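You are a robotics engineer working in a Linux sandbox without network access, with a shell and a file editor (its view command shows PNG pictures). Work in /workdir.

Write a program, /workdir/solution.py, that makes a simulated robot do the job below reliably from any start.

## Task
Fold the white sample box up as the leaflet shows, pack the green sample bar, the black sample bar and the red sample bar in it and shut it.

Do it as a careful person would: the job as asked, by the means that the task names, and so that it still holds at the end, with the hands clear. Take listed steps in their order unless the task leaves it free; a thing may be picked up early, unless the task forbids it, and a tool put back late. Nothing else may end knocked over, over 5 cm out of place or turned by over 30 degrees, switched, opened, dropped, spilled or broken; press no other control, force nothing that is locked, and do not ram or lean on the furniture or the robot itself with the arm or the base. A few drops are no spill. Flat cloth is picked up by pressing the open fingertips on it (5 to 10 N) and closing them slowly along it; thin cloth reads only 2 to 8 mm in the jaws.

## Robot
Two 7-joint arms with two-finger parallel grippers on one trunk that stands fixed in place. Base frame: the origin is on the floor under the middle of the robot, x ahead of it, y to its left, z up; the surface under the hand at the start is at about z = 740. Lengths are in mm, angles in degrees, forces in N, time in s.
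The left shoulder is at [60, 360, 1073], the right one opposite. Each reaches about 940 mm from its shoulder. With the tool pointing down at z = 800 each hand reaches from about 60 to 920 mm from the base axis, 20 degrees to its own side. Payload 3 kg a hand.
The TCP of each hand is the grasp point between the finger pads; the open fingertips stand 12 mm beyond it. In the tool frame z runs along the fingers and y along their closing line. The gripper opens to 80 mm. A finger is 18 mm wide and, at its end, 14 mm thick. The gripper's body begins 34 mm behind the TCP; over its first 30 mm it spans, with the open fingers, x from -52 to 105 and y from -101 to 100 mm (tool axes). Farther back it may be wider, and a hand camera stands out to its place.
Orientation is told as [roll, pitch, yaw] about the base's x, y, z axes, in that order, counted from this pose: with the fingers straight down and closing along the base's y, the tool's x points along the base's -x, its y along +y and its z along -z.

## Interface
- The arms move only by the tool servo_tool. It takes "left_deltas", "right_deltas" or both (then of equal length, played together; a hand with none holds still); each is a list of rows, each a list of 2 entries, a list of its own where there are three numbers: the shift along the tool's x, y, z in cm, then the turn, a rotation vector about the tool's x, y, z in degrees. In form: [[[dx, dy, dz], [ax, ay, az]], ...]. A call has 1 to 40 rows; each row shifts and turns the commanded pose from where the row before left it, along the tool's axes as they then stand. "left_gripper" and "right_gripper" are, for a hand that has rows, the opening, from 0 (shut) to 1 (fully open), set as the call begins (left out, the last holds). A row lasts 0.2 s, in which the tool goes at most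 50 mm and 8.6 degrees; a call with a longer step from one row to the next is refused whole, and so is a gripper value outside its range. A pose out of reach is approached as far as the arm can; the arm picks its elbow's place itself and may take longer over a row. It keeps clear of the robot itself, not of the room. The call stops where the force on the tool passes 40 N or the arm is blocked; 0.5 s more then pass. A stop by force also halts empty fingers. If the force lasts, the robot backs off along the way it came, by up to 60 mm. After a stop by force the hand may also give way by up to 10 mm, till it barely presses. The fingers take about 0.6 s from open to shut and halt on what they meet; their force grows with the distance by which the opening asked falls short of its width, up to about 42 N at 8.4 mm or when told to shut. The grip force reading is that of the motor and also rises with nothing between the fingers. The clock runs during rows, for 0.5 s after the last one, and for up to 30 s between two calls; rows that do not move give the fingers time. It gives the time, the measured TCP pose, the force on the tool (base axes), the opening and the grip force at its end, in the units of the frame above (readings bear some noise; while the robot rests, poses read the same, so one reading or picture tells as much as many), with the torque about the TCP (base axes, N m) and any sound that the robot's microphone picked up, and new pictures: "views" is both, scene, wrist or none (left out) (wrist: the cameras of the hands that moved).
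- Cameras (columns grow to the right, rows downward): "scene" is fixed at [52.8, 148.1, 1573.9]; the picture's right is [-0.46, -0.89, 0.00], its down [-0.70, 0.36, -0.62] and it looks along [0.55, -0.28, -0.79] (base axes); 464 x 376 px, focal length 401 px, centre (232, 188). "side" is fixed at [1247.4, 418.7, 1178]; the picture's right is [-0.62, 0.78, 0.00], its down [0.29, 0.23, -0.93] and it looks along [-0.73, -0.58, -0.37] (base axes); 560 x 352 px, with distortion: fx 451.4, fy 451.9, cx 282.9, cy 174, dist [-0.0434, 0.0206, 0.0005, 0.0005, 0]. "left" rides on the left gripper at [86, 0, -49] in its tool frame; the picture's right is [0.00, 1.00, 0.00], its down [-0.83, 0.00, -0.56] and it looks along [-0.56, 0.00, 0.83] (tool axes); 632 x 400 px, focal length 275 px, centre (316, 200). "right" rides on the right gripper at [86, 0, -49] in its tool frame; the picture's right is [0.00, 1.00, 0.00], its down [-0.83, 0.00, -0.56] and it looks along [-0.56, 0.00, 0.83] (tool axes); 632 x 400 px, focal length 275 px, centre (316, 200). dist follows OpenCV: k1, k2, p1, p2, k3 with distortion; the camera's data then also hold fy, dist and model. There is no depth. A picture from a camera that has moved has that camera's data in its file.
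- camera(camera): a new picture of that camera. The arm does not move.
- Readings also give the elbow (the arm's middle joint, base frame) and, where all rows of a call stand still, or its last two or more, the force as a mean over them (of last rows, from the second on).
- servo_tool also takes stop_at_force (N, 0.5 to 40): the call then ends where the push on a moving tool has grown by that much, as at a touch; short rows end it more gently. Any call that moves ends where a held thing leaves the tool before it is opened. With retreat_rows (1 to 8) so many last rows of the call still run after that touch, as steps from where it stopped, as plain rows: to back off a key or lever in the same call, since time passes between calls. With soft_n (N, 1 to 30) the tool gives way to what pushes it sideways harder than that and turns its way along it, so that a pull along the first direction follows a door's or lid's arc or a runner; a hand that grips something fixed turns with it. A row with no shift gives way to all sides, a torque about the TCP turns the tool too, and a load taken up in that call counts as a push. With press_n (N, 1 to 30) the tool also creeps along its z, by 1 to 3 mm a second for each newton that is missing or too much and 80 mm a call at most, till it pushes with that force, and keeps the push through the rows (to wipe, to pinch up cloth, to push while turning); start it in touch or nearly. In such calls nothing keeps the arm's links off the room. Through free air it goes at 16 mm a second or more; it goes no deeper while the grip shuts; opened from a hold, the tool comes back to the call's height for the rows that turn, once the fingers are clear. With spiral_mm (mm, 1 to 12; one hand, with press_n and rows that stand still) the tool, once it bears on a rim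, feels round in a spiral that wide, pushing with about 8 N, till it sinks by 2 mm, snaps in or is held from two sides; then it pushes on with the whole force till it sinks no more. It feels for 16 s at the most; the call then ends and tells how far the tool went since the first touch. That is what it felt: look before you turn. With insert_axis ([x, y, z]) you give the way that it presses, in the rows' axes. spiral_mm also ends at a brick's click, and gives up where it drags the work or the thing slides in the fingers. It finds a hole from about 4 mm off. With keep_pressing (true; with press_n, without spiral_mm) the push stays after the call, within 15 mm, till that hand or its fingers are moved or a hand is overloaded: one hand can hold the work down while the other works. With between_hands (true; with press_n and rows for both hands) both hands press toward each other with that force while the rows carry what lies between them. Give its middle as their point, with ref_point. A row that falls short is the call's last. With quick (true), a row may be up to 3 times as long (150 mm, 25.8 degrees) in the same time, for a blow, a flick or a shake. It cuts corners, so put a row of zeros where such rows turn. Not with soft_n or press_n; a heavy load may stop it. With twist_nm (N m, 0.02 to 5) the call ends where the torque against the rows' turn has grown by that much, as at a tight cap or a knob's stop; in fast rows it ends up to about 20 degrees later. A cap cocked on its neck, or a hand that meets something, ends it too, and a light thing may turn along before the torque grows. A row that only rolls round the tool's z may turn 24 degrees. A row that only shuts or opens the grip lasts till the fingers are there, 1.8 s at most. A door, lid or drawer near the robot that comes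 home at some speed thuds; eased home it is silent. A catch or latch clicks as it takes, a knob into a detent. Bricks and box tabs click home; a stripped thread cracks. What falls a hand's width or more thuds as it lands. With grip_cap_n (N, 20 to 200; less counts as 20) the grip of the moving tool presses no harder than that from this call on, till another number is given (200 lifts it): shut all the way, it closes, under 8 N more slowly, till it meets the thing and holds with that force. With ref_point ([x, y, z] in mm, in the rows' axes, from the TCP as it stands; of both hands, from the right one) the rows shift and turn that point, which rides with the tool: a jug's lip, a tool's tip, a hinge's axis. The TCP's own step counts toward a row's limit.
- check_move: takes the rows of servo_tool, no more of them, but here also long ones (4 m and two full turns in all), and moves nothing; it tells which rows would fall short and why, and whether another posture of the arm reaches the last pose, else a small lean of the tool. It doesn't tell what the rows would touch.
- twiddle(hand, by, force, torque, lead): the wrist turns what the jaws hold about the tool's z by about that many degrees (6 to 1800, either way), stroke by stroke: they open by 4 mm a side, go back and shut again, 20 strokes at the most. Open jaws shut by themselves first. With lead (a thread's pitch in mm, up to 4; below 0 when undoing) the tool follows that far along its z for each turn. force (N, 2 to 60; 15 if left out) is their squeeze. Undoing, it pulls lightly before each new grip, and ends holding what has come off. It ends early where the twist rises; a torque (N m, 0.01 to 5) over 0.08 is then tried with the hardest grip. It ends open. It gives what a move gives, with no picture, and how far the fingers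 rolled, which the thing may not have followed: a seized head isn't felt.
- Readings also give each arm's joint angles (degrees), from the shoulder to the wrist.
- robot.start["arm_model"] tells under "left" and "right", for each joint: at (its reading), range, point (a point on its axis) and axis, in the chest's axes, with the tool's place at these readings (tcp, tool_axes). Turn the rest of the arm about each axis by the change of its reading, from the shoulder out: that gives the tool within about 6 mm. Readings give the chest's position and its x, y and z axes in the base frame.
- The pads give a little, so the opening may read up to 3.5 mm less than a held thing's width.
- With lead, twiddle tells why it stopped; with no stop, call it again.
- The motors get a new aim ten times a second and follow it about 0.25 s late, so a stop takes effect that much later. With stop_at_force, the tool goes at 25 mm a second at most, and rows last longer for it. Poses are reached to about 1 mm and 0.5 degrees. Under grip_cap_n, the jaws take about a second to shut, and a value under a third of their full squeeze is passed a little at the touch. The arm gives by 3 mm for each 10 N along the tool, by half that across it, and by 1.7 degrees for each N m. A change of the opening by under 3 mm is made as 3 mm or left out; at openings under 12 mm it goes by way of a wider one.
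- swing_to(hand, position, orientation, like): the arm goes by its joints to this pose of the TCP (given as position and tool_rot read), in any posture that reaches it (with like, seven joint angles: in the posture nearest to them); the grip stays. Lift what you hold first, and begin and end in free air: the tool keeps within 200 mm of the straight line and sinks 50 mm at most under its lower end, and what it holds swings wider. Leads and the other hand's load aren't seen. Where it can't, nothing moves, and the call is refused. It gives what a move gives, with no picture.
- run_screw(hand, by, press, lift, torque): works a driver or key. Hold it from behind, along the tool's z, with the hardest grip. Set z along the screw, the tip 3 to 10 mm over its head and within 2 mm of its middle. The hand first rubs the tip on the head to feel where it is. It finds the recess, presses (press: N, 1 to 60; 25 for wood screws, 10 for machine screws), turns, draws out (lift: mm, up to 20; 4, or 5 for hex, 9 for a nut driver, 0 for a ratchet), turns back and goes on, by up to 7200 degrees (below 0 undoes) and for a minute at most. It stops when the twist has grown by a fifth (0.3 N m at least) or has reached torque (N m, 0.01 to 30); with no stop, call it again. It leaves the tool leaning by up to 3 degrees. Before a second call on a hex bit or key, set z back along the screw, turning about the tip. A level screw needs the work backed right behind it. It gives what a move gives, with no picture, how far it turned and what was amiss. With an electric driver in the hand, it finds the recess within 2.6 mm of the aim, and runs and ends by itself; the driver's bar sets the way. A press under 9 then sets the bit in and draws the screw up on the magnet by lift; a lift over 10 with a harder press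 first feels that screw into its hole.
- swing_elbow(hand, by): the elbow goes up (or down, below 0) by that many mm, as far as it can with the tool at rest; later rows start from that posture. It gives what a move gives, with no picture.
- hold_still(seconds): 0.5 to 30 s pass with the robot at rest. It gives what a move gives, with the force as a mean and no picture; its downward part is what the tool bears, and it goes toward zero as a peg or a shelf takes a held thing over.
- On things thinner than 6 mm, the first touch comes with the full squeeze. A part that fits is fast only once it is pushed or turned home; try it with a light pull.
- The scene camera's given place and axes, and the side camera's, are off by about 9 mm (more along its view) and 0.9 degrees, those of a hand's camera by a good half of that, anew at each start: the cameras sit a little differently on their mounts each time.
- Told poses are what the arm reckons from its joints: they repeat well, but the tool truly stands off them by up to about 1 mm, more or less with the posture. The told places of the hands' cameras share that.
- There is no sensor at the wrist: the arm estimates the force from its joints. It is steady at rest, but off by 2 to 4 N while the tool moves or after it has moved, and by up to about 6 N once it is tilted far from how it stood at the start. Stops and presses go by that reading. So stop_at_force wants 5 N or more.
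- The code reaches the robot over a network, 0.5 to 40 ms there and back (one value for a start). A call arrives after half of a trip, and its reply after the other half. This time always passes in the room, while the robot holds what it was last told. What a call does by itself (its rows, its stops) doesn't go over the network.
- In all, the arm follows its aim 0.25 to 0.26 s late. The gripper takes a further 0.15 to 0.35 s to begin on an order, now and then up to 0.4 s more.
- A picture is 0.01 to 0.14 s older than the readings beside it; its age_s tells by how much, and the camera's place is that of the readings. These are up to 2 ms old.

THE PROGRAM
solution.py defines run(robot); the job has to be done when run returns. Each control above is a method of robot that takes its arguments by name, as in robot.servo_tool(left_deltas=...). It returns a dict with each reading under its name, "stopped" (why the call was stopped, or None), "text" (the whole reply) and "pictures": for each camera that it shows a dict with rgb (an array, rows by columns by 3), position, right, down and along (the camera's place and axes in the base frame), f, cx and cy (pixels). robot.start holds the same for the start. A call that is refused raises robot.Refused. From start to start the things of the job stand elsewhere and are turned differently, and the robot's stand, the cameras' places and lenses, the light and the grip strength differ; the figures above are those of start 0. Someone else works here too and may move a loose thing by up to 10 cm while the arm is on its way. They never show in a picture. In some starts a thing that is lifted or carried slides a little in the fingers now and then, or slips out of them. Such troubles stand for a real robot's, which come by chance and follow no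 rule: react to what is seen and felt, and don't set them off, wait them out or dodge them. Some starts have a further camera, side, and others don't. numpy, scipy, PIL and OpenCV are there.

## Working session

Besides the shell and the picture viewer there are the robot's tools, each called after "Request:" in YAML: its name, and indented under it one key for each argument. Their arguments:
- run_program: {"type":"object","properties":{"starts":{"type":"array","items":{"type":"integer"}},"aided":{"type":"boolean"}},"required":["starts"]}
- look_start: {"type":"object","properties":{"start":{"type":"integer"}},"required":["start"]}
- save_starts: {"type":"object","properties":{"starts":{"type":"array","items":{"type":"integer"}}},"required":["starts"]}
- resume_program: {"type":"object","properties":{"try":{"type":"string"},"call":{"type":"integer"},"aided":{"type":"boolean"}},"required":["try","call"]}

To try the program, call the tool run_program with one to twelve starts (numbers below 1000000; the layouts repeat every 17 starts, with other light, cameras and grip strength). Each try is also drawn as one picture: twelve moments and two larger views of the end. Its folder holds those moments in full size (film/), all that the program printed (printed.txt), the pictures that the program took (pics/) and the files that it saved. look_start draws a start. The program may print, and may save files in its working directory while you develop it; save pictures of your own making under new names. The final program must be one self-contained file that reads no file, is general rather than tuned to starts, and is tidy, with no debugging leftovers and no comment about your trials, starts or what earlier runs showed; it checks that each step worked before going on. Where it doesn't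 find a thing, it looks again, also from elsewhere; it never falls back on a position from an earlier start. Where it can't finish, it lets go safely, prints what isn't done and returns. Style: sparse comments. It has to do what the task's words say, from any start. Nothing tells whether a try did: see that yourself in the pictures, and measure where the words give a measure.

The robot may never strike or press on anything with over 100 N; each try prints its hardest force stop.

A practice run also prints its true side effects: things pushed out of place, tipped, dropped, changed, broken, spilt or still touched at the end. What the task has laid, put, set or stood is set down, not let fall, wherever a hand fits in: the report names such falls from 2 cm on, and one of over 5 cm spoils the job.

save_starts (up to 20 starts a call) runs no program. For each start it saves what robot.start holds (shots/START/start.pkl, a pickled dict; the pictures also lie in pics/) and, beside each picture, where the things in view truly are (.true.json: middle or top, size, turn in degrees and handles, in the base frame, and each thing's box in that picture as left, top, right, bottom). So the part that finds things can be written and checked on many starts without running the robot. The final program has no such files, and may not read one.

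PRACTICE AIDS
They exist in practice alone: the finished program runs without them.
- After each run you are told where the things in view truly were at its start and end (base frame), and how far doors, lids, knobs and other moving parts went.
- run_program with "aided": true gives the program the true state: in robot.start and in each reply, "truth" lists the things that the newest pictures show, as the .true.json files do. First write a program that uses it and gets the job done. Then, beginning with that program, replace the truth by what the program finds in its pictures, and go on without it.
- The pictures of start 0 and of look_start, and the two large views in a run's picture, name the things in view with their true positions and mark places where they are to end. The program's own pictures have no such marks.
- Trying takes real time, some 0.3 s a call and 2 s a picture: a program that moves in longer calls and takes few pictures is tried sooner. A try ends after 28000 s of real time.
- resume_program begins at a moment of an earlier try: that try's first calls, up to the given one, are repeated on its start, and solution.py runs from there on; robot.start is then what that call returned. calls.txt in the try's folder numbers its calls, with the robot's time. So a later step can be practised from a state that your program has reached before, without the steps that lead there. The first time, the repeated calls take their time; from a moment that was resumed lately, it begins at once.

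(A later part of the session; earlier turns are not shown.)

```bash
cd /workdir && cat src/a_base.py
```

```text
"""Folds the white sample box, packs the three sample bars in it and shuts it.

Hands are +1 (left) and -1 (right). The box frame stands on the table under the middle of the
base, with u toward the front wall, v to the left and z up. Lengths are in mm, angles in degrees.
"""
import re

import cv2
import numpy as np
from scipy.optimize import least_squares
from scipy.spatial.transform import Rotation

HANDS = {1: 'left', -1: 'right'}
TABLE = 740.0
REACH = 780
DOWN = np.diag([-1.0, 1.0, -1.0])
UP = np.array([0.0, 0.0, 1.0])
TIP = (0, 0, 12)
HAND = np.array([(x, y, z) for x in (-22, 22) for y in np.linspace(-102, 102, 7) for z in (-34, -110)]
                + [(x, y, z) for x in (-52, 70, 112) for y in (-20, 20) for z in (-45, -88)])  # body and camera

CARD = 3.0
BASE_U, BASE_V, WALL = 76.5, 96.5, 43.5
LID, LID_V, WING, FLAP = 142.5, 92.0, 35.5, 36.0
BAR = np.array([85.0, 40.0, 18.0])
LOCKED = {'front': 89.5, 'top': 81, 'inner': 98, ('side', 1): 89, ('side', -1): 89,
          ('ear', 1, 1): 90, ('ear', -1, 1): 90}
SLOTS = {'green': 41, 'black': -41, 'red': 0}


class Blocked(Exception):
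    """A move did not go as planned; the step is tried again after a new look."""


class Stuck(Exception):
    """The job cannot be finished."""


def vec(*values):
    return np.array(values, float)


def cs(angle):
    return np.cos(np.radians(angle)), np.sin(np.radians(angle))


def rx(angle):
    c, s = cs(angle)
    return np.array([[1, 0, 0], [0, c, -s], [0, s, c]])


def ry(angle):
    c, s = cs(angle)
    return np.array([[c, 0, s], [0, 1, 0], [-s, 0, c]])


def rz(angle):
    c, s = cs(angle)
    return np.array([[c, -s, 0], [s, c, 0], [0, 0, 1]])


def about(rotvec):
    return Rotation.from_rotvec(rotvec, degrees=True).as_matrix()


def rotvec_of(matrix):
    return Rotation.from_matrix(matrix).as_rotvec(degrees=True)


def bearing(d):
    return np.degrees(np.arctan2(d[1], d[0]))


def wrap(angle, period=360):
    return (angle + period / 2) % period - period / 2


def sideways(h, lean=0):
    """Fingers closing along u, the camera on the hand's own side, leaning out to that side."""
    return rx(-h * lean) @ rz(-90 * h)


def shoulder(h):
    return vec(60, 360 * h)


class Frame:
    def __init__(self, x=0.0, y=0.0, yaw=0.0, z=0.0):
        self.xy, self.yaw, self.z = vec(x, y), yaw, z
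        self.origin, self.axes = vec(x, y, TABLE + z), rz(yaw)

    def world(self, points):
        return self.origin + np.asarray(points, float) @ self.axes.T

    def local(self, points):
        return (np.asarray(points, float) - self.origin) @ self.axes

    def pose(self, point, turn=np.eye(3), at=TIP):
        """The TCP pose that puts the tool's point `at` on `point`, turned from straight down."""
        axes = self.axes @ turn @ DOWN
        return self.world(point) - axes @ vec(*at), axes

    def toward(self, other, t):
        return Frame(*(self.xy + (other.xy - self.xy) * t), self.yaw + wrap(other.yaw - self.yaw) * t)


ROOM = Frame()


def shifted(pose, by):
    return pose[0] + by, pose[1]


class Arms:
    """Turns poses into servo rows and keeps track of where each hand has been sent."""

    def __init__(self, robot):
        self.robot = robot
        self.reading = robot.start
        self.clicks = 0
        self.sync()

    def take(self, reply):
        self.reading = reply
        self.clicks += sum(line.count('click') for line in reply['text'].splitlines() if 'heard' in line)

    def read(self, h, what):
        return np.array(self.reading[f'{HANDS[h]}_{what}'], float)

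    def pose(self, h):
        turn = Rotation.from_euler('xyz', self.read(h, 'tool_rot'), degrees=True)
        return self.read(h, 'position'), turn.as_matrix() @ DOWN

    def tip(self, h):
        position, axes = self.pose(h)
        return position + axes @ TIP

    def sync(self):
        self.aim = {h: self.pose(h) for h in HANDS}

    @staticmethod
    def yaw_and_lean(h, axes):
        """Splits an orientation into a yaw within the wrist's range and the lean left over."""
        _, _, z, w = Rotation.from_matrix(axes @ DOWN).as_quat()
        yaw = wrap(2 * bearing((w, z)) + 65 * h) - 65 * h
        return yaw, rotvec_of(axes @ DOWN @ rz(-yaw))

    def between(self, h, a, b, t):
        (yaw_a, lean_a), (yaw_b, lean_b) = self.yaw_and_lean(h, a[1]), self.yaw_and_lean(h, b[1])
        turn = about(lean_a + (lean_b - lean_a) * t) @ rz(yaw_a + (yaw_b - yaw_a) * t)
        return a[0] + (b[0] - a[0]) * t, turn @ DOWN

    def rows_needed(self, h, a, b, step):
        (yaw_a, lean_a), (yaw_b, lean_b) = self.yaw_and_lean(h, a[1]), self.yaw_and_lean(h, b[1])
        turn = abs(yaw_b - yaw_a) + np.linalg.norm(lean_b - lean_a)
        return int(np.ceil(max(np.linalg.norm(b[0] - a[0]) / step, turn / 8, 0.5)))

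    def move(self, ways, step=40, grip=None, rest=0, guard=None, feel=None, carry=False):
        """Takes each hand through its poses, in step with the other.

        A push of more than `guard` newtons raises Blocked; one of `feel` ends the move and
        returns True. Card that slips out of loose fingers matters only with `carry`.
        """
        aims = dict(self.aim)
        paths = {h: [aims[h]] for h in ways}
        for i in range(max(map(len, ways.values()))):
            legs = {h: (paths[h][-1], way[min(i, len(way) - 1)]) for h, way in ways.items()}
            n = max(self.rows_needed(h, *leg, step) for h, leg in legs.items())
            for h, leg in legs.items():
                paths[h] += [self.between(h, *leg, (k + 1) / n) for k in range(n)]
        for path in paths.values():
            path += path[-1:] * rest
        for i in range(0, len(path) - 1, 40):
            stop = self.servo({h: p[i:i + 41] for h, p in paths.items()}, grip, guard or feel)
            slipped = re.search(r'row (\d+).*left the tool', stop)
            if slipped and not carry:
                rest_of = {h: paths[h][i + int(slipped[1]):] if h in paths else [aims[h]] for h in HANDS}
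                return self.move(rest_of, step, guard=guard, feel=feel)
            if stop and feel and not slipped:
                return True
            if stop:
                raise Blocked(stop)
        return False

    def servo(self, paths, grip, limit):
        order = {'stop_at_force': limit} if limit else {}
        for h, path in paths.items():
            order[f'{HANDS[h]}_deltas'] = [[((q - p) @ a / 10).tolist(), rotvec_of(a.T @ b).tolist()]
                                           for (p, a), (q, b) in zip(path, path[1:])]
            if grip is not None:
                order[f'{HANDS[h]}_gripper'] = grip / 80
        self.take(self.robot.servo_tool(**order))
        self.aim.update({h: path[-1] for h, path in paths.items()})
        if self.reading['stopped']:
            self.sync()
        elif 'out of reach' in self.reading['text']:
            self.sync()
            raise Blocked('out of reach')
        return self.reading['stopped'] or ''

    def go(self, h, *poses, **how):
        return self.move({h: poses}, **how)

    def grip(self, h, width, rest=4):
        self.go(h, self.aim[h], grip=width, rest=rest)
        return float(self.read(h, 'grip_width'))

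    def wait(self, seconds):
        self.take(self.robot.hold_still(seconds=seconds))

    def lean(self, directions, force, first, limit):
        """Slowly advances each hand till it pushes with `force`. Returns how far they went, or None."""
        start = {h: (self.aim[h], self.read(h, 'ft_force')) for h in directions}
        gone = dict.fromkeys(directions, float(first))
        while max(gone.values()) <= limit:
            self.move({h: [shifted(start[h][0], d * gone[h])] for h, d in directions.items()}, step=1.7, rest=2)
            push = {h: (start[h][1] - self.read(h, 'ft_force')) @ d for h, d in directions.items()}
            weak = [h for h in directions if push[h] < force - 2.5]
            if not weak:
                return max(gone.values())
            for h in weak:
                gone[h] += 2.5 if push[h] < 4 else np.clip((force - push[h]) / 3, 1, 4)
        return None

    def raised(self, h, height):
        position, axes = self.aim[h]
        return shifted((position, axes), UP * max(0, TABLE + height - (position + axes @ TIP)[2]))

    def straighten(self, h, pose):
        """Swings an arm to the pose with its elbow up, if it has fallen short or its elbow has wandered."""
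        position, axes = pose
        heading = bearing((position - axes[:, 2] * 207)[:2] - shoulder(h))
        like = vec(-h * heading, 25, 0, 115, 0, 45, h * (self.yaw_and_lean(h, axes)[0] - heading))
        if (np.abs(self.read(h, 'joint angles') - like)[[0, 2, 4]].max() > 15
                or np.linalg.norm(self.read(h, 'position') - position) > 15):
            orientation = Rotation.from_matrix(axes @ DOWN).as_euler('xyz', degrees=True)
            try:
                self.take(self.robot.swing_to(hand=HANDS[h], position=position.tolist(),
                                              orientation=orientation.tolist(), like=like.tolist()))
            except self.robot.Refused:
                self.take(self.robot.swing_elbow(hand=HANDS[h], by=250))
```

```bash
cd /workdir && cp -r src src_bak83 && sed -n 1,280p src/c_job.py
```

```text
def on_lid(back, lid, r, depth=0.0):
    """(u, z) of the point r along the lid and `depth` inside it, at these two hinge angles."""
    (c0, s0), (c1, s1) = cs(back), cs(back + lid)
    return -BASE_U - WALL * c0 - r * c1 + depth * s1, CARD / 2 + WALL * s0 + r * s1 + depth * c1


def ramp(*keys, n=6):
    """Rows of values running evenly from each key to the next."""
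    keys = np.array(keys, float)
    return [a + (b - a) * (k + 1) / n for a, b in zip(keys, keys[1:]) for k in range(n)]


def corner_drop(turn):
    """How far the lowest corner of the shut fingertips lies under their middle."""
    return np.abs(turn[2, :2]) @ (8, 13)


def gap_to(points, frame, half):
    """Distance of points on the table from a rectangle; below 0 inside it."""
    d = np.abs((points - frame.xy) @ frame.axes[:2, :2]) - half
    return np.linalg.norm(np.maximum(d, 0), axis=-1) + np.minimum(d.max(-1), 0)


def outline(frame, half):
    ring = [(a, b) for a in np.linspace(-1, 1, 7) for b in np.linspace(-1, 1, 7) if 1 in (abs(a), abs(b))]
    return frame.xy + (np.array(ring) * half) @ frame.axes[:2, :2].T


class Job:
    def __init__(self, robot):
        self.arms = Arms(robot)
        self.eyes = Eyes(robot)
        self.box = None
        self.seen = dict.fromkeys(HINGES, 0.0)
        self.angle = dict(self.seen)
        self.mishaps = []
        self.bars = {}
        self.crowded = set()
        self.leaflets = []
        self.left_edge = self.near_edge = None
        self.pictures = []
        self.locked = False
        self.doing, self.attempt, self.refusals = 'finding the box', 0, 0

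    # Looking

    def view(self, frame, u, v, z, yaw=90):
        """Pictures from both hands, held side by side over the frame."""
        arms = self.arms
        poses = {h: frame.pose((u, v * h, z), rz(-yaw * h)) for h in HANDS}
        try:
            arms.move({h: [arms.raised(h, 110), poses[h]] for h in HANDS}, rest=1)
        except Blocked:
            self.let_go()
        for h in HANDS:
            arms.straighten(h, poses[h])
        arms.sync()
        return [self.eyes.picture(h) for h in HANDS]

    def overview(self, x=520):
        return self.view(Frame(x, -90), 0, 205, 380)

    def survey(self):
        self.arms.move({h: [self.arms.raised(h, 380)] for h in HANDS}, grip=0)
        for x in (520, 580, 460):
            pictures = self.overview(x)
            places = grid(range(380, 780, 20), range(-400, 200, 20))
            self.box = self.eyes.find_box(pictures, self.angle, places, range(-90, 91, 8))
            over = Frame(520, self.box.xy[1])
            pictures += self.view(over, 120, 150, 330, 180) + self.view(over, -120, 150, 330, 0)
            self.box = self.eyes.calibrate(pictures, self.box)
            self.left_edge, self.near_edge = self.eyes.table_edges(pictures)
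            if None not in (self.box, self.left_edge, self.near_edge):
                self.scan_bars()
                return
        raise Stuck('the flat box and the edges of the table were not found')

    def look(self, doubt=False):
        """Finds the box and reads its hinge angles. Doubt or a surprise gets a second view."""
        fixed = LOCKED if self.locked else ('top', 'inner') if self.arms.clicks >= 2 else ()
        loose = [part for part in HINGES if part not in fixed]
        packed = [bar for bar in self.bars.values() if self.in_box(bar)]
        likely = [self.angle, self.seen] + [{**self.seen, **change} for change in self.mishaps]
        self.pictures, self.mishaps = [], []
        for attempt in range(4):
            u, z = ((-50, 280), (50, 380))[attempt % 2]
            new = self.view(Frame(*self.box.xy), u, 135, z) if attempt < 2 else self.overview(440 + 40 * attempt)
            self.pictures = self.pictures[-2:] + new
            if attempt == 0 and (doubt or self.angle['lid'] > 50):
                continue
            found = self.eyes.read_box(self.pictures, self.box, likely, loose, packed)
            if found and (attempt or differ(found[1], self.angle) < 20):
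                self.box, self.seen = found
                self.angle = dict(self.seen)
                return
        raise Stuck('the box is lost from sight')

    def note_bar(self, pictures, name, places=None):
        """Finds a bar at one of the places, or else round where it was last seen; forgets it if it isn't there."""
        known = self.bars.pop(name, None)
        if places is None:
            places = known.xy + grid(around(0, 120, 5), around(0, 120, 5))
        bar = self.eyes.find_bar(pictures, name, places, known)
        if bar is not None:
            self.bars[name] = bar
        return bar

    def scan_bars(self, x=660):
        pictures = self.view(Frame(x, self.left_edge - 230), 0, 150, 380, 0)
        for name in SLOTS:
            if name not in self.bars or any(picture.shows(self.bars[name]) for picture in pictures):
                self.note_bar(pictures + self.pictures, name, grid(range(350, 1050, 6), range(-560, self.left_edge, 6)))
        return pictures

    # Steps

    def work(self):
        self.survey()
        self.look()
        for s in HANDS:
            self.step('folding up a side', self.past(('side', s), 62), lambda: self.fold_side(s), self.first_place)
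        for f in (-1, 1):
            for s in HANDS:
                self.step('turning in an ear', self.past(('ear', s, f), 62), lambda: self.fold_ear(s, f),
                          self.first_place)
        self.step('rolling over the front wall', self.is_locked, self.fold_front, self.front_place)
        self.locked = True
        self.angle.update(LOCKED)
        for s in HANDS:
            self.step('creasing a back ear', self.past(('ear', s, -1), 85), lambda: self.tuck_ear(s), self.lid_place)
        self.step('folding up the flap', self.past('flap', 85), self.fold_flap, self.lid_place)
        for s in HANDS:
            self.step('folding up a wing', self.past(('wing', s), 38), lambda: self.fold_wing(s), self.lid_place)
        self.step('raising the back wall', self.past('back', 28), self.raise_back, self.lid_place)
        self.leaflets = self.eyes.find_leaflets(self.scan_bars())
        self.look()
        for name in SLOTS:
            self.step(f'packing the {name} bar', lambda: self.packed(name), lambda: self.pack(name),
                      self.last_place, tries=10)
        self.step('shutting the lid', self.is_shut, self.shut, self.last_place)

    def past(self, part, angle):
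        return lambda: self.angle[part] > angle

    def step(self, name, done, act, place, tries=6):
        """Repeats an action, with the box at its place, till a look shows that it has worked."""
        self.doing, self.attempt, self.refusals, moves = name, 0, 0, 0
        while not done():
            if self.attempt == tries or moves == 8:
                raise Stuck('it did not work after several tries')
            try:
                if self.astray(place()):
                    moves += 1
                    (self.shift if self.locked else self.drag)(place())
                else:
                    self.attempt += 1
                    act()
            except (Blocked, self.arms.robot.Refused) as why:
                print(f'{name}: {why}')
                self.refusals += 'out of reach' in str(why)
                self.let_go()
                self.look(doubt=True)
            else:
                self.look()

    def let_go(self):
        arms, clear = self.arms, 200 if self.locked else 105
        for h in HANDS:
            try:
                width = float(arms.read(h, 'grip_width'))
                if width > 1:
                    arms.grip(h, 80 if width > 8 and not self.locked else min(width + 10, 80))
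                if arms.tip(h)[2] < TABLE + clear:
                    back = shifted(arms.aim[h], -50 * arms.aim[h][1][:, 2])
                    arms.go(h, shifted(arms.aim[h], 8 * UP), back, step=10)
                    arms.go(h, arms.raised(h, clear), step=25)
            except (Blocked, arms.robot.Refused):
                arms.sync()

    # Where the box is worked on: at the table's left edge, far from the leaflet and short of the bars

    def place(self, x, room):
        nearest = min((outline(bar, BAR[:2] / 2)[:, 0].min() for bar in self.bars.values()
                       if gap_to(bar.xy, self.box, (BASE_U, BASE_V)) > 0), default=np.inf)
        return Frame(np.clip(nearest - room, x - 40, x), self.left_edge - 92)

    def first_place(self):
        return self.place(500, 210)

    def front_place(self):
        return self.first_place() if self.angle['front'] < 12 else self.box

    def lid_place(self):
        # The flap's edge must lie well on the table or well beyond it, for a finger to catch it.
        length = BASE_U + WALL + LID + FLAP
        on, off = self.near_edge + length + 36, self.near_edge + length - 18
        return self.place(max(on, 575) if on < 600 else min(off, 575), 115)

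    def last_place(self):
        return Frame(545, self.left_edge - 92) if self.angle['lid'] < 50 else self.box

    def astray(self, place):
        return np.linalg.norm(self.box.xy - place.xy) > 11 or abs(self.box.yaw - place.yaw) > 3.5

    def slide_box(self, place, poses):
        """Moves the hands that hold the box as one with it; `poses` gives them for a box frame."""
        n = int(max(np.linalg.norm(place.xy - self.box.xy) / 12, abs(wrap(place.yaw - self.box.yaw)) / 2.5)) + 1
        rows = [poses(self.box.toward(place, (k + 1) / n)) for k in range(n)]
        self.arms.move({h: [row[h] for row in rows] for h in rows[0]}, rest=2)
        self.box = place

    def drag(self, place):
        """Slides the blank under two fingertips, one behind the other."""
        def strain(spots):
            cost = 0
            for box in (self.box, place):
                at = {h: box.world((*spots[h], 0))[:2] for h in HANDS}
                far = np.array([np.linalg.norm(at[h] - shoulder(h)) for h in HANDS])
                cost += (3 * np.maximum(far - 760, 0) + 0.3 * np.maximum(470 - far, 0)).sum()
                cost += 3 * max(at[-1][1] - at[1][1], 0)
                cost += 3 * sum(max(self.near_edge + 30 - x, 0) for x, _ in at.values())
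            return cost

        def poses(box, z):
            return {h: box.pose((*spots[h], z), sideways(h, 10)) for h in HANDS}

        arms = self.arms
        options = [{f: (u, 12 * f + 8), -f: (u - 225, 8 - 12 * f)} for f in HANDS for u in (30, 110)]
        spots = sorted(options, key=strain)[self.refusals % len(options)]
        arms.move({h: [pose] for h, pose in poses(self.box, 70).items()}, grip=0)
        arms.move({h: [pose] for h, pose in poses(self.box, 9).items()}, guard=12)
        if arms.lean(dict.fromkeys(HANDS, -UP), 10, 7, 16) is None:
            raise Blocked('no card under the fingers')
        held = {h: (self.box.local(p), self.box.axes.T @ axes) for h, (p, axes) in arms.aim.items()}
        self.slide_box(place, lambda box: {h: (box.world(p), box.axes @ axes) for h, (p, axes) in held.items()})

    def pinch_front(self, h, v=0, lean=0):
        def pose(box, z=18):
            return box.pose((BASE_U - 3.2, v, z), sideways(h, lean))

        self.arms.go(h, pose(self.box, 100), pose(self.box, 58), grip=34, step=30)
        self.arms.go(h, pose(self.box), guard=12)
        if not 7 < self.arms.grip(h, 5, 5) < 16:
            raise Blocked('the front wall is not between the fingers')
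        return pose

    def unpinch(self, h, pose):
        self.arms.grip(h, 34, 3)
        self.arms.go(h, pose(self.box, 110), grip=34, step=25)

    def shift(self, place):
        h = 1 if self.box.xy[1] > 0 else -1
        pose = self.pinch_front(h)
        self.slide_box(place, lambda box: {h: pose(box)})
        self.unpinch(h, pose)

    # Folding

    def hold_down(self, h, u, v, turn, force, other):
        """Pins the card with shut fingers while the other hand waits at the pose `other`."""
        arms = self.arms
        z = CARD + corner_drop(turn)
        arms.move({h: [self.box.pose((u, v + 25 * h, 105), turn)], -h: [other]}, grip=0)
        arms.go(h, self.box.pose((u, v, 60), turn), self.box.pose((u, v, z + 5), turn), guard=14)
        if arms.lean({h: -UP}, force + 2 * min(self.attempt - 1, 2), 7, 26) is None:
            raise Blocked('no card under the fingers')

    def lift_edge(self, h, hinge, heading, length, turn, angle, holder):
        """Catches a panel's free edge with the outside of the shut fingers.

        Returns a function that gives the hand's pose for the panel's angle.
        """
        arms, out = self.arms, rz(heading)[:, 0]

        def pose(a, r, lift=0):
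            c, s = cs(a)
            return self.box.pose(vec(*hinge, CARD / 2) + out * (r * c + 14) + UP * (r * s - 2 * max(c, 0) + lift), turn)
```

```bash
cd /workdir && sed -n 280,740p src/c_job.py
```

```text
        def beside(lift):
            c, s = cs(angle)
            at_edge = pose(angle, length - 10, lift - min((length - 10) * s, 5))
            return shifted(at_edge, self.box.axes @ out * (10 * c + 6))

        self.hold_down(-h, *holder, beside(95))
        arms.go(h, beside(45))
        arms.go(h, beside(5), guard=12)
        free = arms.read(h, 'ft_force')[2]
        arms.go(h, beside(-0.7), step=0.8, rest=1)
        # A finger that slides on the table judders, so it is set just clear of where it has felt it.
        floor, lift = arms.tip(h)[2], np.interp(arms.read(h, 'ft_force')[2] - free, (0, 1, 8), (0.3, 1.2, 3))
        # An arm that pulls toward its body rises a little, so that push is aimed downward.
        inward = -self.box.axes @ out - 0.17 * max(out[0], 0) * UP
        arms.go(h, beside(lift + 2), beside(lift - 0.7), shifted(beside(lift - 0.7), 4 * inward), step=1.4, rest=1)
        high = arms.tip(h)[2] - floor - 0.3
        if high > 0.4:
            arms.go(h, shifted(arms.aim[h], -high * UP), step=0.8, rest=1)
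        gone = arms.lean({h: inward}, 12 + 2 * min(self.attempt, 2), 3, 24 if angle < 15 else 12)
        if gone is None and angle < 15:
            raise Blocked('the edge was missed')
        first = length + 2 - gone if angle < 15 else length - 10
        return lambda a: pose(a, np.interp(a, (50, 85), (first, length - 10)))

    def start_angle(self, part):
        return self.angle[part] if self.angle[part] > 6 else 0

    def fold_over(self, h, part, hinge, length, holder, top, hold):
        angle = self.start_angle(part)
        pose = self.lift_edge(h, hinge, 90 * h, length, np.eye(3), angle, holder)
        self.arms.go(h, *[pose(a) for a in np.linspace(angle, top, int((top - angle) / 5) + 2)[1:]], rest=2)
        if hold:
            self.arms.wait(hold)
        away = shifted(pose(0.45 * top), self.box.axes @ vec(0, 22 * h, 8))
        self.arms.go(h, *[pose(a) for a in np.linspace(top, 0.55 * top, 6)], away, shifted(away, 70 * UP))
        self.angle[part] = 0.56 * top

    def fold_side(self, s):
        # Card springs back to under 0.6 of its deepest fold, so creases are overbent and held.
        self.fold_over(s, ('side', s), (35, s * (BASE_V - 0.5)), WALL, (-35, -s * 44, sideways(-s, 12), 22), 142, 5)

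    def lid_holder(self, h, u, v, yaw, roll, lean):
        return u, -h * v, rz(-h * yaw) @ ry(-roll) @ sideways(h, lean), 22

    def fold_wing(self, s):
        # The wings are left springy: their rubbing on the sides is what keeps the lid shut.
        self.fold_over(s, ('wing', s), (-205, s * LID_V), WING, self.lid_holder(-s, -167, -43, 38, -12, 19),
                       92 + 6 * self.attempt, 0)

    def fold_flap(self):
        arms, angle, top, h = self.arms, self.start_angle('flap'), 172, 1 if self.box.xy[1] < 25 else -1
        hinge, out, r = vec(-BASE_U - WALL - LID, 15 * h, CARD / 2), vec(-1, 0, 0), FLAP - 10

        def spun(t):
            c, s = cs(t)
            return self.box.pose(hinge + out * (2 + 14 * c + 8 * s) + UP * (r - 4), ry(-t / 9) @ rz(h * (t - 90)))

        def over(a):
            c, s = cs(a)
            return self.box.pose(hinge + (r - 2) * (out * c + UP * s) + 9 * (out * s - UP * c), ry(-10), (0, 0, 3))

        pose = self.lift_edge(h, hinge[:2], 180, FLAP, rz(-90 * h), angle, self.lid_holder(-h, -170, -42, 47, 13, 21))
        arms.go(h, *[pose(a) for a in np.linspace(angle, 85, 18)[1:]], *[spun(t) for t in range(0, 91, 15)],
                *[over(a) for a in np.linspace(95, top, 16)], rest=2)
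        arms.wait(5)
        arms.go(h, *[over(a) for a in np.linspace(top, 90, 7)], shifted(over(90), 80 * UP))
        self.angle['flap'] = 0.58 * top

    def fold_ear(self, s, f):
        """Turns an ear in with the fingers loosely astride it; f is 1 at the front, -1 at the back."""
        arms, side, start = self.arms, self.angle['side', s], self.start_angle(('ear', s, f))

        def pose(a, z=27, wall=86):
            lean, (c, n), d = rx(-s * (90 - wall)), cs(a), 39 + 2 * f
            point = vec(f * 74, s * BASE_V, CARD / 2) + lean @ vec(f * c * d, -s * n * d, z)
            return self.box.pose(point, lean @ rz(-s * f * a - (0 if f > 0 else 180 * s)))

        holder = (-180, -s * 8, ry(6) @ sideways(-s, 8)) if f > 0 else (150, -s * 20, rz(s * 20) @ sideways(-s, 12))
        self.hold_down(-s, *holder, 12, pose(start, 110))
        arms.go(s, pose(start, 55, side), grip=26, rest=2)
        arms.go(s, pose(start, 27, side), guard=12)
        arms.go(s, pose(start), grip=6, rest=4)
        self.angle['ear', s, f] = 80
        arms.go(s, *[pose(a) for a in np.arange(start + 5, 146, 5)], guard=15)
        arms.wait(5)
        arms.go(s, *[pose(a) for a in range(138, 80, -7)], pose(85, 90), grip=14)

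    def tuck_ear(self, s):
        """Overbends a back ear till it rests square and no longer stands in the back wall's way."""
        def pose(a, z=40, back=0):
            c, n = cs(a)
            return self.box.pose((-74 - 34 * c - 1.5 * n - back, s * (BASE_V - 34 * n + 1.5 * c - 9), z),
                                 sideways(s, 13), (0, 14 * s, -4))

        arms, start, top = self.arms, min(self.angle['ear', s, -1], 80), 155 + 3 * self.attempt
        arms.go(s, self.box.pose((-140, 130 * s, 150), sideways(s, 13)), grip=0)
        held = self.pinch_front(-s, -55 * s, 20)
        arms.go(s, pose(start, 105, 8), pose(start, 70, 8), step=25)
        arms.go(s, pose(start, 40, 8), guard=12)
        arms.go(s, *[pose(a) for a in np.linspace(start, top, 14)], rest=2)
        arms.wait(4)
        arms.go(s, *[pose(a) for a in np.linspace(top, 85, 7)], pose(85, 40, 4), pose(85, 115, 4))
        self.unpinch(-s, held)
        self.angle['ear', s, -1] = 91

    def at_front(self, u, z, tilt=0, y=0, lean=0):
        """Left hand astride the front wall; y picks the point across the fingertips."""
        return self.box.pose((u, 24, z), ry(tilt) @ sideways(1, lean), (0, y, 12))

    def is_rolled(self):
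        return self.angle['front'] > 76  # only its tabs keep the wall from springing back

    def is_locked(self):
        return self.is_rolled() and self.arms.clicks >= (2 if self.attempt < 3 else 1)

    def fold_front(self):
        arms, at = self.arms, self.at_front
        self.mishaps = [{'front': 45, 'top': 50, 'inner': inner} for inner in (20, 60)] + [{'front': 30}]
        if self.is_rolled():
            arms.go(1, at(73.5, 100), at(73.5, 58), grip=40, step=30)
            arms.go(1, at(73.5, 8), guard=15)
        else:
            arms.clicks = 0
            edge = folded(self.angle)[list(PANELS).index('inner'), :, 1].mean(0)[::2] - (BASE_U, CARD / 2)
            if bearing(edge) < 65:
                self.lift_front(edge)
            else:
                self.right_front()
            for z, tilt, width in ((35, 25, 40), (33, 15, 36), (31, 5, 33), (27, 0, 28), (18, 0, 26), (8, 0, 26)):
                arms.go(1, at(78.5, z, tilt, width / 2), grip=width, rest=3, guard=25)
            for tilt, width, grip in ((0, 22, 16), (6, 19, 10), (6, 15, 6), (0, 11, 4)):
                arms.go(1, at(78.5, 8, tilt, width / 2), grip=grip, rest=6, guard=25)
        self.angle.update(LOCKED)
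        self.seat_tabs()
        if arms.clicks >= 2:
            self.mishaps = []

    def lift_front(self, edge):
        """Raises the wall by its free edge; the leading finger carries that over till the other meets the wall."""
        arms, at = self.arms, self.at_front
        start, holder = bearing(edge) if bearing(edge) > 6 else 0, rz(-42) @ ry(-12) @ sideways(-1, 17)
        self.lift_edge(1, (BASE_U, 24), 0, np.linalg.norm(edge), sideways(1), start, (-42, -4, holder, 22))
        lift = [(cs(a), 82 - max(0, a - 25) * 0.2) for a in np.arange(start + 2, 72, 2.5)]
        arms.go(1, *[at(BASE_U + r * c, CARD / 2 + r * s - 2 * c, 0, -14) for (c, s), r in lift])
        arms.go(1, at(86, 70, 5, -33), grip=38, rest=3)
        arms.go(1, *[at(*key, -33) for key in ((65, 70, 15), (50, 66, 22), (38, 59, 25), (31, 54, 25))], guard=25)
        arms.go(1, at(79, 35, 35, 22), grip=44, rest=3, guard=25)
        arms.go(-1, self.box.pose((-50, -12, 25), holder), self.box.pose((-90, -130, 140), rz(-42) @ sideways(-1)))

    def right_front(self):
        """Stands a half rolled wall up from outside, with all of it between the open fingers."""
        def pose(a, gap=0, width=80):
            (c, s), off = cs(a), 3 + gap
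            return self.at_front(BASE_U + 36 * c + off * s, max(CARD / 2 + 36 * s - off * c, 21),
                                 np.interp(a, (60, 90), (35, 43)), width / 2, 13)

        arms, start = self.arms, min(self.angle['front'], 80)
        entry = pose(start, 9)
        self.hold_down(-1, -165, -20, sideways(-1, 6), 18, shifted(entry, 90 * UP))
        arms.go(1, shifted(entry, 55 * UP + self.box.axes @ vec(15, 0, 0)), grip=80, rest=3)
        arms.go(1, entry, guard=12)
        arms.go(1, *[pose(a) for a in np.linspace(start, 90, 12)], guard=25)
        for width in (68, 56, 44):
            arms.go(1, pose(90, 0, width), grip=width, rest=3, guard=25)
        arms.go(1, self.at_front(79, 35, 35, 22), rest=1, guard=25)

    def seat_tabs(self):
        """The left hand rocks the squeezed wall to start the tabs in their slots; the right presses them home."""
        def above(v, z):
            return self.box.pose((64, v, z), ry(5) @ sideways(-1, 39))

        arms, at = self.arms, self.at_front
        if arms.grip(1, 0) > 12:
            arms.go(1, at(73.5, 12), grip=28, rest=3)
            arms.grip(1, 0, 6)
        if not 7 < arms.read(1, 'grip_width') < 14:
            raise Blocked('the double wall is not between the fingers')
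        aside = self.box.axes @ vec(0, min(-140 - self.box.local(arms.tip(-1))[1], 0), 0)
        arms.go(-1, arms.raised(-1, 20), shifted(arms.raised(-1, 30), aside), self.stand_by(-1), grip=0)
        arms.straighten(-1, self.stand_by(-1))
        arms.go(-1, above(-120, 110), above(-70, 73))
        arms.go(-1, above(-70, 60), guard=15)
        arms.go(1, at(73.5, 2), at(73.5, 2, -10), step=2, rest=2)
        arms.lean({-1: -UP}, 14, 8, 22)
        arms.go(1, at(73.5, 8, -10), grip=20, rest=4)
        arms.go(1, at(73.5, 14), grip=70, rest=3)
        if arms.clicks < 2:
            arms.lean({-1: -UP}, 18, 2, 14)
        arms.go(1, at(73.5, 100, lean=10), step=25)
        arms.go(-1, above(-70, 68), above(-80, 110), step=20)

    # The lid

    def on_wing(self, s, back, lid, v, depth, lean, tilt=0):
        """Shut fingers with the inner edge of their tips at v, `depth` inside the lid's plane."""
        u, z = on_lid(back, lid, 108, depth)
        return self.box.pose((u, s * v, z), ry(tilt) @ sideways(s, lean), (-9, 0, 12))

    def behind_wing(self, s, back, lid, v, lean, out=0):
        """Fingertips against the outside of a wing that flares from the lid."""
        c, n = cs(min(self.angle['wing', s], 62))
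        depth = ((v - LID_V) * n - CARD / 2) / c - 14 * cs(back + lid)[1]
        return self.on_wing(s, back, lid, v + out, depth, lean)

    def raise_back(self):
        arms, start = self.arms, max(self.angle['back'] - 8, 0)
        keys = (start, 0, 101, 40), (start + 20, 0, 99, 40), (60, 3, 98, 38), (90, 12, 98, 35)
        aside = self.box.pose((-185, 165, 140), sideways(1, 25))
        arms.go(1, aside, grip=0)
        held = self.pinch_front(-1, -55, 20)
        arms.go(1, self.behind_wing(1, *keys[0], 35), step=25)
        arms.go(1, *[self.behind_wing(1, *key) for key in [keys[0]] + ramp(*keys, n=8)], step=10, rest=2)
        arms.wait(5)
        down = ramp(keys[-1], (35, 0, 99, 38), n=10)
        arms.go(1, *[self.behind_wing(1, *key) for key in down], self.behind_wing(1, *down[-1], 45), aside)
        self.unpinch(-1, held)
        self.angle['back'] = 48

    def is_shut(self):
        return self.angle['back'] > 82 and self.angle['lid'] > 85 and min(self.angle['wing', s] for s in HANDS) > 60

    def shut(self):
        if self.angle['back'] < 78 or self.angle['lid'] < 60:
            self.lower_lid()
        else:
            self.press_lid()

    def lower_lid(self):
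        """Takes the lid by its wings, squeezes them square and leads them in between the sides."""
        arms, back, lid = self.arms, self.angle['back'] - 8, self.angle['lid']
        entry = {s: self.behind_wing(s, back, lid, 104, 38, 38) for s in HANDS}
        arms.move({s: [shifted(entry[s], vec(30, 0, 90)), entry[s]] for s in HANDS}, grip=0, step=25)
        keys = (back, lid, 104, 38), (90, 10, 107, 30)
        arms.move({s: [self.behind_wing(s, *key) for key in [keys[0]] + ramp(*keys, n=16)] for s in HANDS}, step=10)
        arms.move({s: [self.on_wing(s, 90, 10, 94, 2, 30)] for s in HANDS}, step=3)
        squeeze = arms.lean({s: self.box.axes @ vec(0, -s, 0) for s in HANDS}, 8, 2, 12)
        if squeeze is None:
            raise Blocked('the lid is not between the fingers')
        keys = ramp((10, 0), (35, 22), (55, 30), (76, 30))
        arms.move({s: [self.on_wing(s, 90, a, 94 - squeeze, 2, 30, tilt) for a, tilt in keys] for s in HANDS}, rest=2)
        away = {s: self.on_wing(s, 90, 76, 118, 2, 30, 30) for s in HANDS}
        arms.move({s: [away[s]] for s in HANDS}, step=5)
        arms.move({s: [shifted(away[s], 110 * UP)] for s in HANDS}, step=25)
        self.angle.update(back=90, lid=76)
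        self.angle.update({('wing', s): 88 for s in HANDS})

    def press_lid(self):
        arms, h = self.arms, 1 if self.box.xy[1] > 0 else -1
        u, z = on_lid(self.angle['back'], self.angle['lid'], 115, -CARD)
        arms.go(h, self.box.pose((u, 0, z + 70)), self.box.pose((u, 0, z + 22)), grip=0, step=30)
        arms.go(h, self.box.pose((42, 0, 39)), feel=12)
        arms.wait(2)
        arms.go(h, arms.raised(h, 60), self.box.pose((70, 0, 54)), step=8)
        arms.lean({h: -UP}, 28, 8, 26)  # squares the wall top
        arms.go(h, arms.raised(h, 70), step=8)
        self.angle['lid'] = 90

    # The bars

    def in_box(self, bar):
        corners = (outline(bar, BAR[:2] / 2) - self.box.xy) @ self.box.axes[:2, :2]
        return bar.level and bool((np.abs(corners) < (60, 84)).all())

    def packed(self, name):
        for key, bar in list(self.bars.items()):
            if any(picture.shows(bar) for picture in self.pictures):
                self.note_bar(self.pictures, key)
        bar = self.bars.get(name)
        if bar is None or not self.in_box(bar):
            return False
        v = self.box.local(bar.origin)[1]
        return SLOTS[name] == 0 or (v / SLOTS[name] > 0.88 and abs(wrap(bar.yaw - self.box.yaw, 180)) < 12)

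    def room_for(self, name, bar):
        """The least gap between the open fingers round a bar and the other bars and the walls."""
        tips, shanks = outline(bar, (10, 42)), outline(bar, (11, 50))
        gaps = [gap_to(tips, other, BAR[:2] / 2).min() for key, other in self.bars.items() if key != name]
        walls = gap_to(shanks, self.box, (BASE_U, BASE_V))
        return min(gaps + [-walls.max() - 3 if gap_to(bar.xy, self.box, (BASE_U, BASE_V)) < 0 else walls.min() - 8])

    def nearer_hand(self, xy):
        h = min(HANDS, key=lambda h: np.linalg.norm(xy - shoulder(h)))
        return h, np.linalg.norm(xy - shoulder(h))

    def clearance(self, pose):
        """How far the hand's body keeps from the leaflets and from what lies on the table, up to 25 mm."""
        points = pose[0] + HAND @ pose[1].T
        gaps = [25, points[:, 2].min() - TABLE - 10]
        for leaflet in self.leaflets:
            x, y, z = (leaflet.local(points) @ rx(-60)).T
            gaps.append(np.linalg.norm(np.maximum([np.abs(x) - 211, -y - 302, z], 0), axis=0).min())
        return min(gaps)

    def grasp(self, h, bar):
        """The hand's turn, in the bar's frame, for gripping it across its width, and how good that grip is."""
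        yaw = -h * bar.yaw + h * bearing(bar.xy - shoulder(h))
        turns = [(rz(half), wrap(yaw + half - 70) + 70) for half in (0, 180)]
        options = [(turn, self.clearance(bar.pose((0, 0, 6), turn)) - abs(wrist - 110) / 40)
                   for turn, wrist in turns if -75 < wrist < 212]
        return max(options, key=lambda option: option[1])

    def pack(self, name):
        if name not in self.bars:
            for x in (660, 540, 740):
                self.scan_bars(x)
                if name in self.bars:
                    return
            raise Blocked('the bar is not to be seen')
        bar = self.bars[name]
        h, distance = self.nearer_hand(bar.xy)
        outer = [self.box.local(self.bars[key].origin)[1] for key in SLOTS if SLOTS[key] and key in self.bars]
        near_box = gap_to(bar.xy, self.box, (BASE_U, BASE_V)) < 0
        if SLOTS[name] == 0 and len(outer) == 2 and min(map(abs, outer)) < 56 and not near_box:
            self.spread(h, np.mean(outer))
        elif bar.level and (distance > REACH or name in self.crowded or self.room_for(name, bar) < 2
                            or self.grasp(h, bar)[1] < 12):
            self.slide_bar(h, name)
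        else:
            self.carry_bar(h, name)

    def stand_by(self, h):
        return Frame(*self.box.xy).pose((-30, 250 * h, 330), sideways(h))

    def hover(self, h, name, pose):
        """Moves over a bar and looks again, as it may have been moved. Returns the bar and the picture."""
        arms, before = self.arms, self.bars[name]
        arms.move({h: [arms.raised(h, 200), shifted(pose, 70 * UP), pose], -h: [self.stand_by(-h)]}, rest=1)
        picture = self.eyes.picture(h)
        if self.note_bar([picture], name) is None:
            self.bars[name] = before
            arms.go(h, max((shifted(pose, 60 * UP + y * pose[1][:, 1]) for y in (-40, 40)), key=self.clearance), rest=1)
            picture = self.eyes.picture(h)
            if self.note_bar([picture], name) is None:
                raise Blocked('the bar is no longer there')
        bar = self.bars[name]
        if np.linalg.norm(bar.xy - before.xy) > 12 or abs(wrap(bar.yaw - before.yaw)) > 12:
            raise Blocked('the bar has moved')
        return bar, picture

    def slide_bar(self, h, name):
        """Draws a bar to a spot where it can be gripped, with a fingertip on its top."""
        def pose(xy, z, twist=0, lean=0):
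            d = xy - shoulder(h)
            tilt = np.interp(np.linalg.norm(d), (755, 875, 900), (0, 35, 47))
            turn = rz(bearing(d)) @ rx(-lean) @ ry(-tilt) @ rz(h * (twist - 180))
            return ROOM.pose((*xy, z + corner_drop(turn)), turn)

        def off_middle(axes):
            # As far toward the shoulder as the reach needs, with the fingertips' lowest corner still on the top.
            corner = axes[:2, :2] @ (-np.sign(axes[2, :2]) * (8, 13))
            offsets = grid(range(-36, 37, 2), range(-12, 13, 2)) @ bar.axes[:2, :2].T - corner
            stretch = np.maximum(np.linalg.norm(bar.xy + offsets - shoulder(h), axis=1) - 901, 0)
            return offsets[np.argmin(np.abs(offsets @ bar.axes[:2, :2]) @ (0.1, 1) + 10 * stretch)]

        def drawn_back(*how):
            touch = pose(bar.xy, top, *how)
            return shifted(touch, touch[1] @ vec(-15, 0, -115))

        def stance(poses):
            return max(grid((0, -25, 25, 50, 75), (0, 10, 20)),
                       key=lambda how: min(map(self.clearance, poses(*how))) - np.abs(how) @ (0.03, 0.2))

        arms, bar = self.arms, self.bars[name]
        top = bar.z + BAR[2]
        arms.grip(h, 0, 0)
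        bar, picture = self.hover(h, name, drawn_back(*stance(lambda *how: [drawn_back(*how)])))
        by = self.free_spot(name, bar, picture) - bar.xy
        way = bar.xy + by * np.linspace(0, 1, int(np.linalg.norm(by) / 8) + 2)[:, None]
        how = stance(lambda *how: [pose(xy, top, *how) for xy in way])
        way += off_middle(pose(bar.xy, top, *how)[1])
        arms.go(h, pose(way[0], top + 100, *how), pose(way[0], top + 30, *how), step=25)
        arms.go(h, pose(way[0], top + 8, *how), guard=12)
        if not arms.go(h, pose(way[0], top - 8, *how), step=1.2, feel=6):
            raise Blocked('no bar under the finger')
        z = arms.aim[h][0][2] - pose(way[0], 0, *how)[0][2] - 3
        self.bars[name] = Bar(*(bar.xy + by), bar.yaw, bar.z)
        self.crowded.discard(name)
        arms.go(h, *[pose(xy, z, *how) for xy in way], rest=1)

    def free_spot(self, name, bar, picture):
        """The nearest spot within reach that has room for the hand and a clear way to it."""
        others = [other for key, other in self.bars.items() if key != name]
        inside = gap_to(bar.xy, self.box, (BASE_U, BASE_V)) < 0
        clutter = (1 - picture.wood) * ~picture.cover([bar.world(HALO)]) * (not inside)
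        best, least = None, np.inf
        for by in grid(range(-220, 61, 10), range(-120, 121, 10)):
            there = Bar(*(bar.xy + by), bar.yaw, bar.z)
            h, distance = self.nearer_hand(there.xy)
            if distance > REACH - 18 or np.linalg.norm(by) < (35 if name in self.crowded else 10):
                continue
            way = np.vstack([outline(bar, BAR[:2] / 2 + 2) + by * t for t in np.linspace(0.2, 1, 5)])
            swept = np.vstack([way, outline(there, (10, 42))])
            rub = (sum(max(0, 2 - gap_to(way, other, BAR[:2] / 2).min()) for other in others)
                   + picture.pick(clutter, picture.project(np.c_[swept, np.full(len(swept), TABLE + 4)])).sum() / 2
                   + max(0, way[:, 1].max() + 5 - self.left_edge) * (not inside))
            tight = max(0, 8 - self.room_for(name, there)) + max(0, 20 - self.grasp(h, there)[1])
            cost = np.linalg.norm(by) + 10 * rub + 30 * tight
            if cost < least:
                best, least = there.xy, cost
        if best is None:
            raise Stuck('the bar is out of reach')
        return best

    def spread(self, h, v):
        """Pushes the two outer bars apart by opening the fingers between them."""
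        def pose(v, z):
            return self.box.pose((-3, v, z), rz(-180 * h))

        arms, ahead = self.arms, self.box.axes @ vec(60, 0, 0)
        arms.move({h: [shifted(pose(v, 200), ahead), pose(v, 30)], -h: [self.stand_by(-h)]}, grip=0)
        arms.go(h, pose(v, 8), guard=10)
        arms.go(h, pose(0, 8), step=4)
        arms.grip(h, 52, 5)
        arms.go(h, pose(0, 70), shifted(pose(0, 200), ahead), grip=44, step=25)

    def carry_bar(self, h, name):
        def over(z):
            return bar.pose((0, 0, z), turn)

        def slot(z):
            return self.box.pose((-3, SLOTS[name], z), rz(-180 * h))

        arms, bar = self.arms, self.bars[name]
        turn, _ = self.grasp(h, bar)
        arms.grip(h, 54, 0)
        bar, _ = self.hover(h, name, over(110))
        arms.go(h, over(55))
        self.crowded.add(name)
        arms.go(h, over(6), guard=12)
        self.crowded.discard(name)
        if not 34 < arms.grip(h, 0, 5) < 44:
            raise Blocked('the bar is not between the fingers')
        del self.bars[name]
        high = 60 if bar.level else 85
        lifted = shifted(over(6), UP * (high - 6 - bar.z))
        try:
            arms.go(h, lifted, slot(high), slot(32), step=25, carry=True)
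            if not arms.go(h, slot(15), feel=7, carry=True):
                arms.go(h, slot(5), step=1.2, feel=7, carry=True)
            if arms.tip(h)[2] > TABLE + 20:
                raise Blocked('something lies in the bar\'s place')
        except Blocked:
            if 34 < arms.read(h, 'grip_width') < 44 and arms.grip(h, 0) > 34:
                arms.go(h, arms.raised(h, high), lifted, shifted(over(6), 20 * UP), step=20)
                arms.go(h, over(2), feel=7)
            raise
        arms.grip(h, 47)
        self.bars[name] = Bar(*slot(0)[0][:2], self.box.yaw, CARD)
        arms.go(h, slot(70), shifted(slot(200), self.box.axes @ vec(60, 0, 0)), grip=47, step=25)


def run(robot):
    job = Job(robot)
    try:
        job.work()
        print('The box is folded, packed and shut.')
    except (Stuck, Blocked, robot.Refused) as why:
        job.let_go()
        print(f'Not done: {job.doing} and what follows it ({why}).')
```

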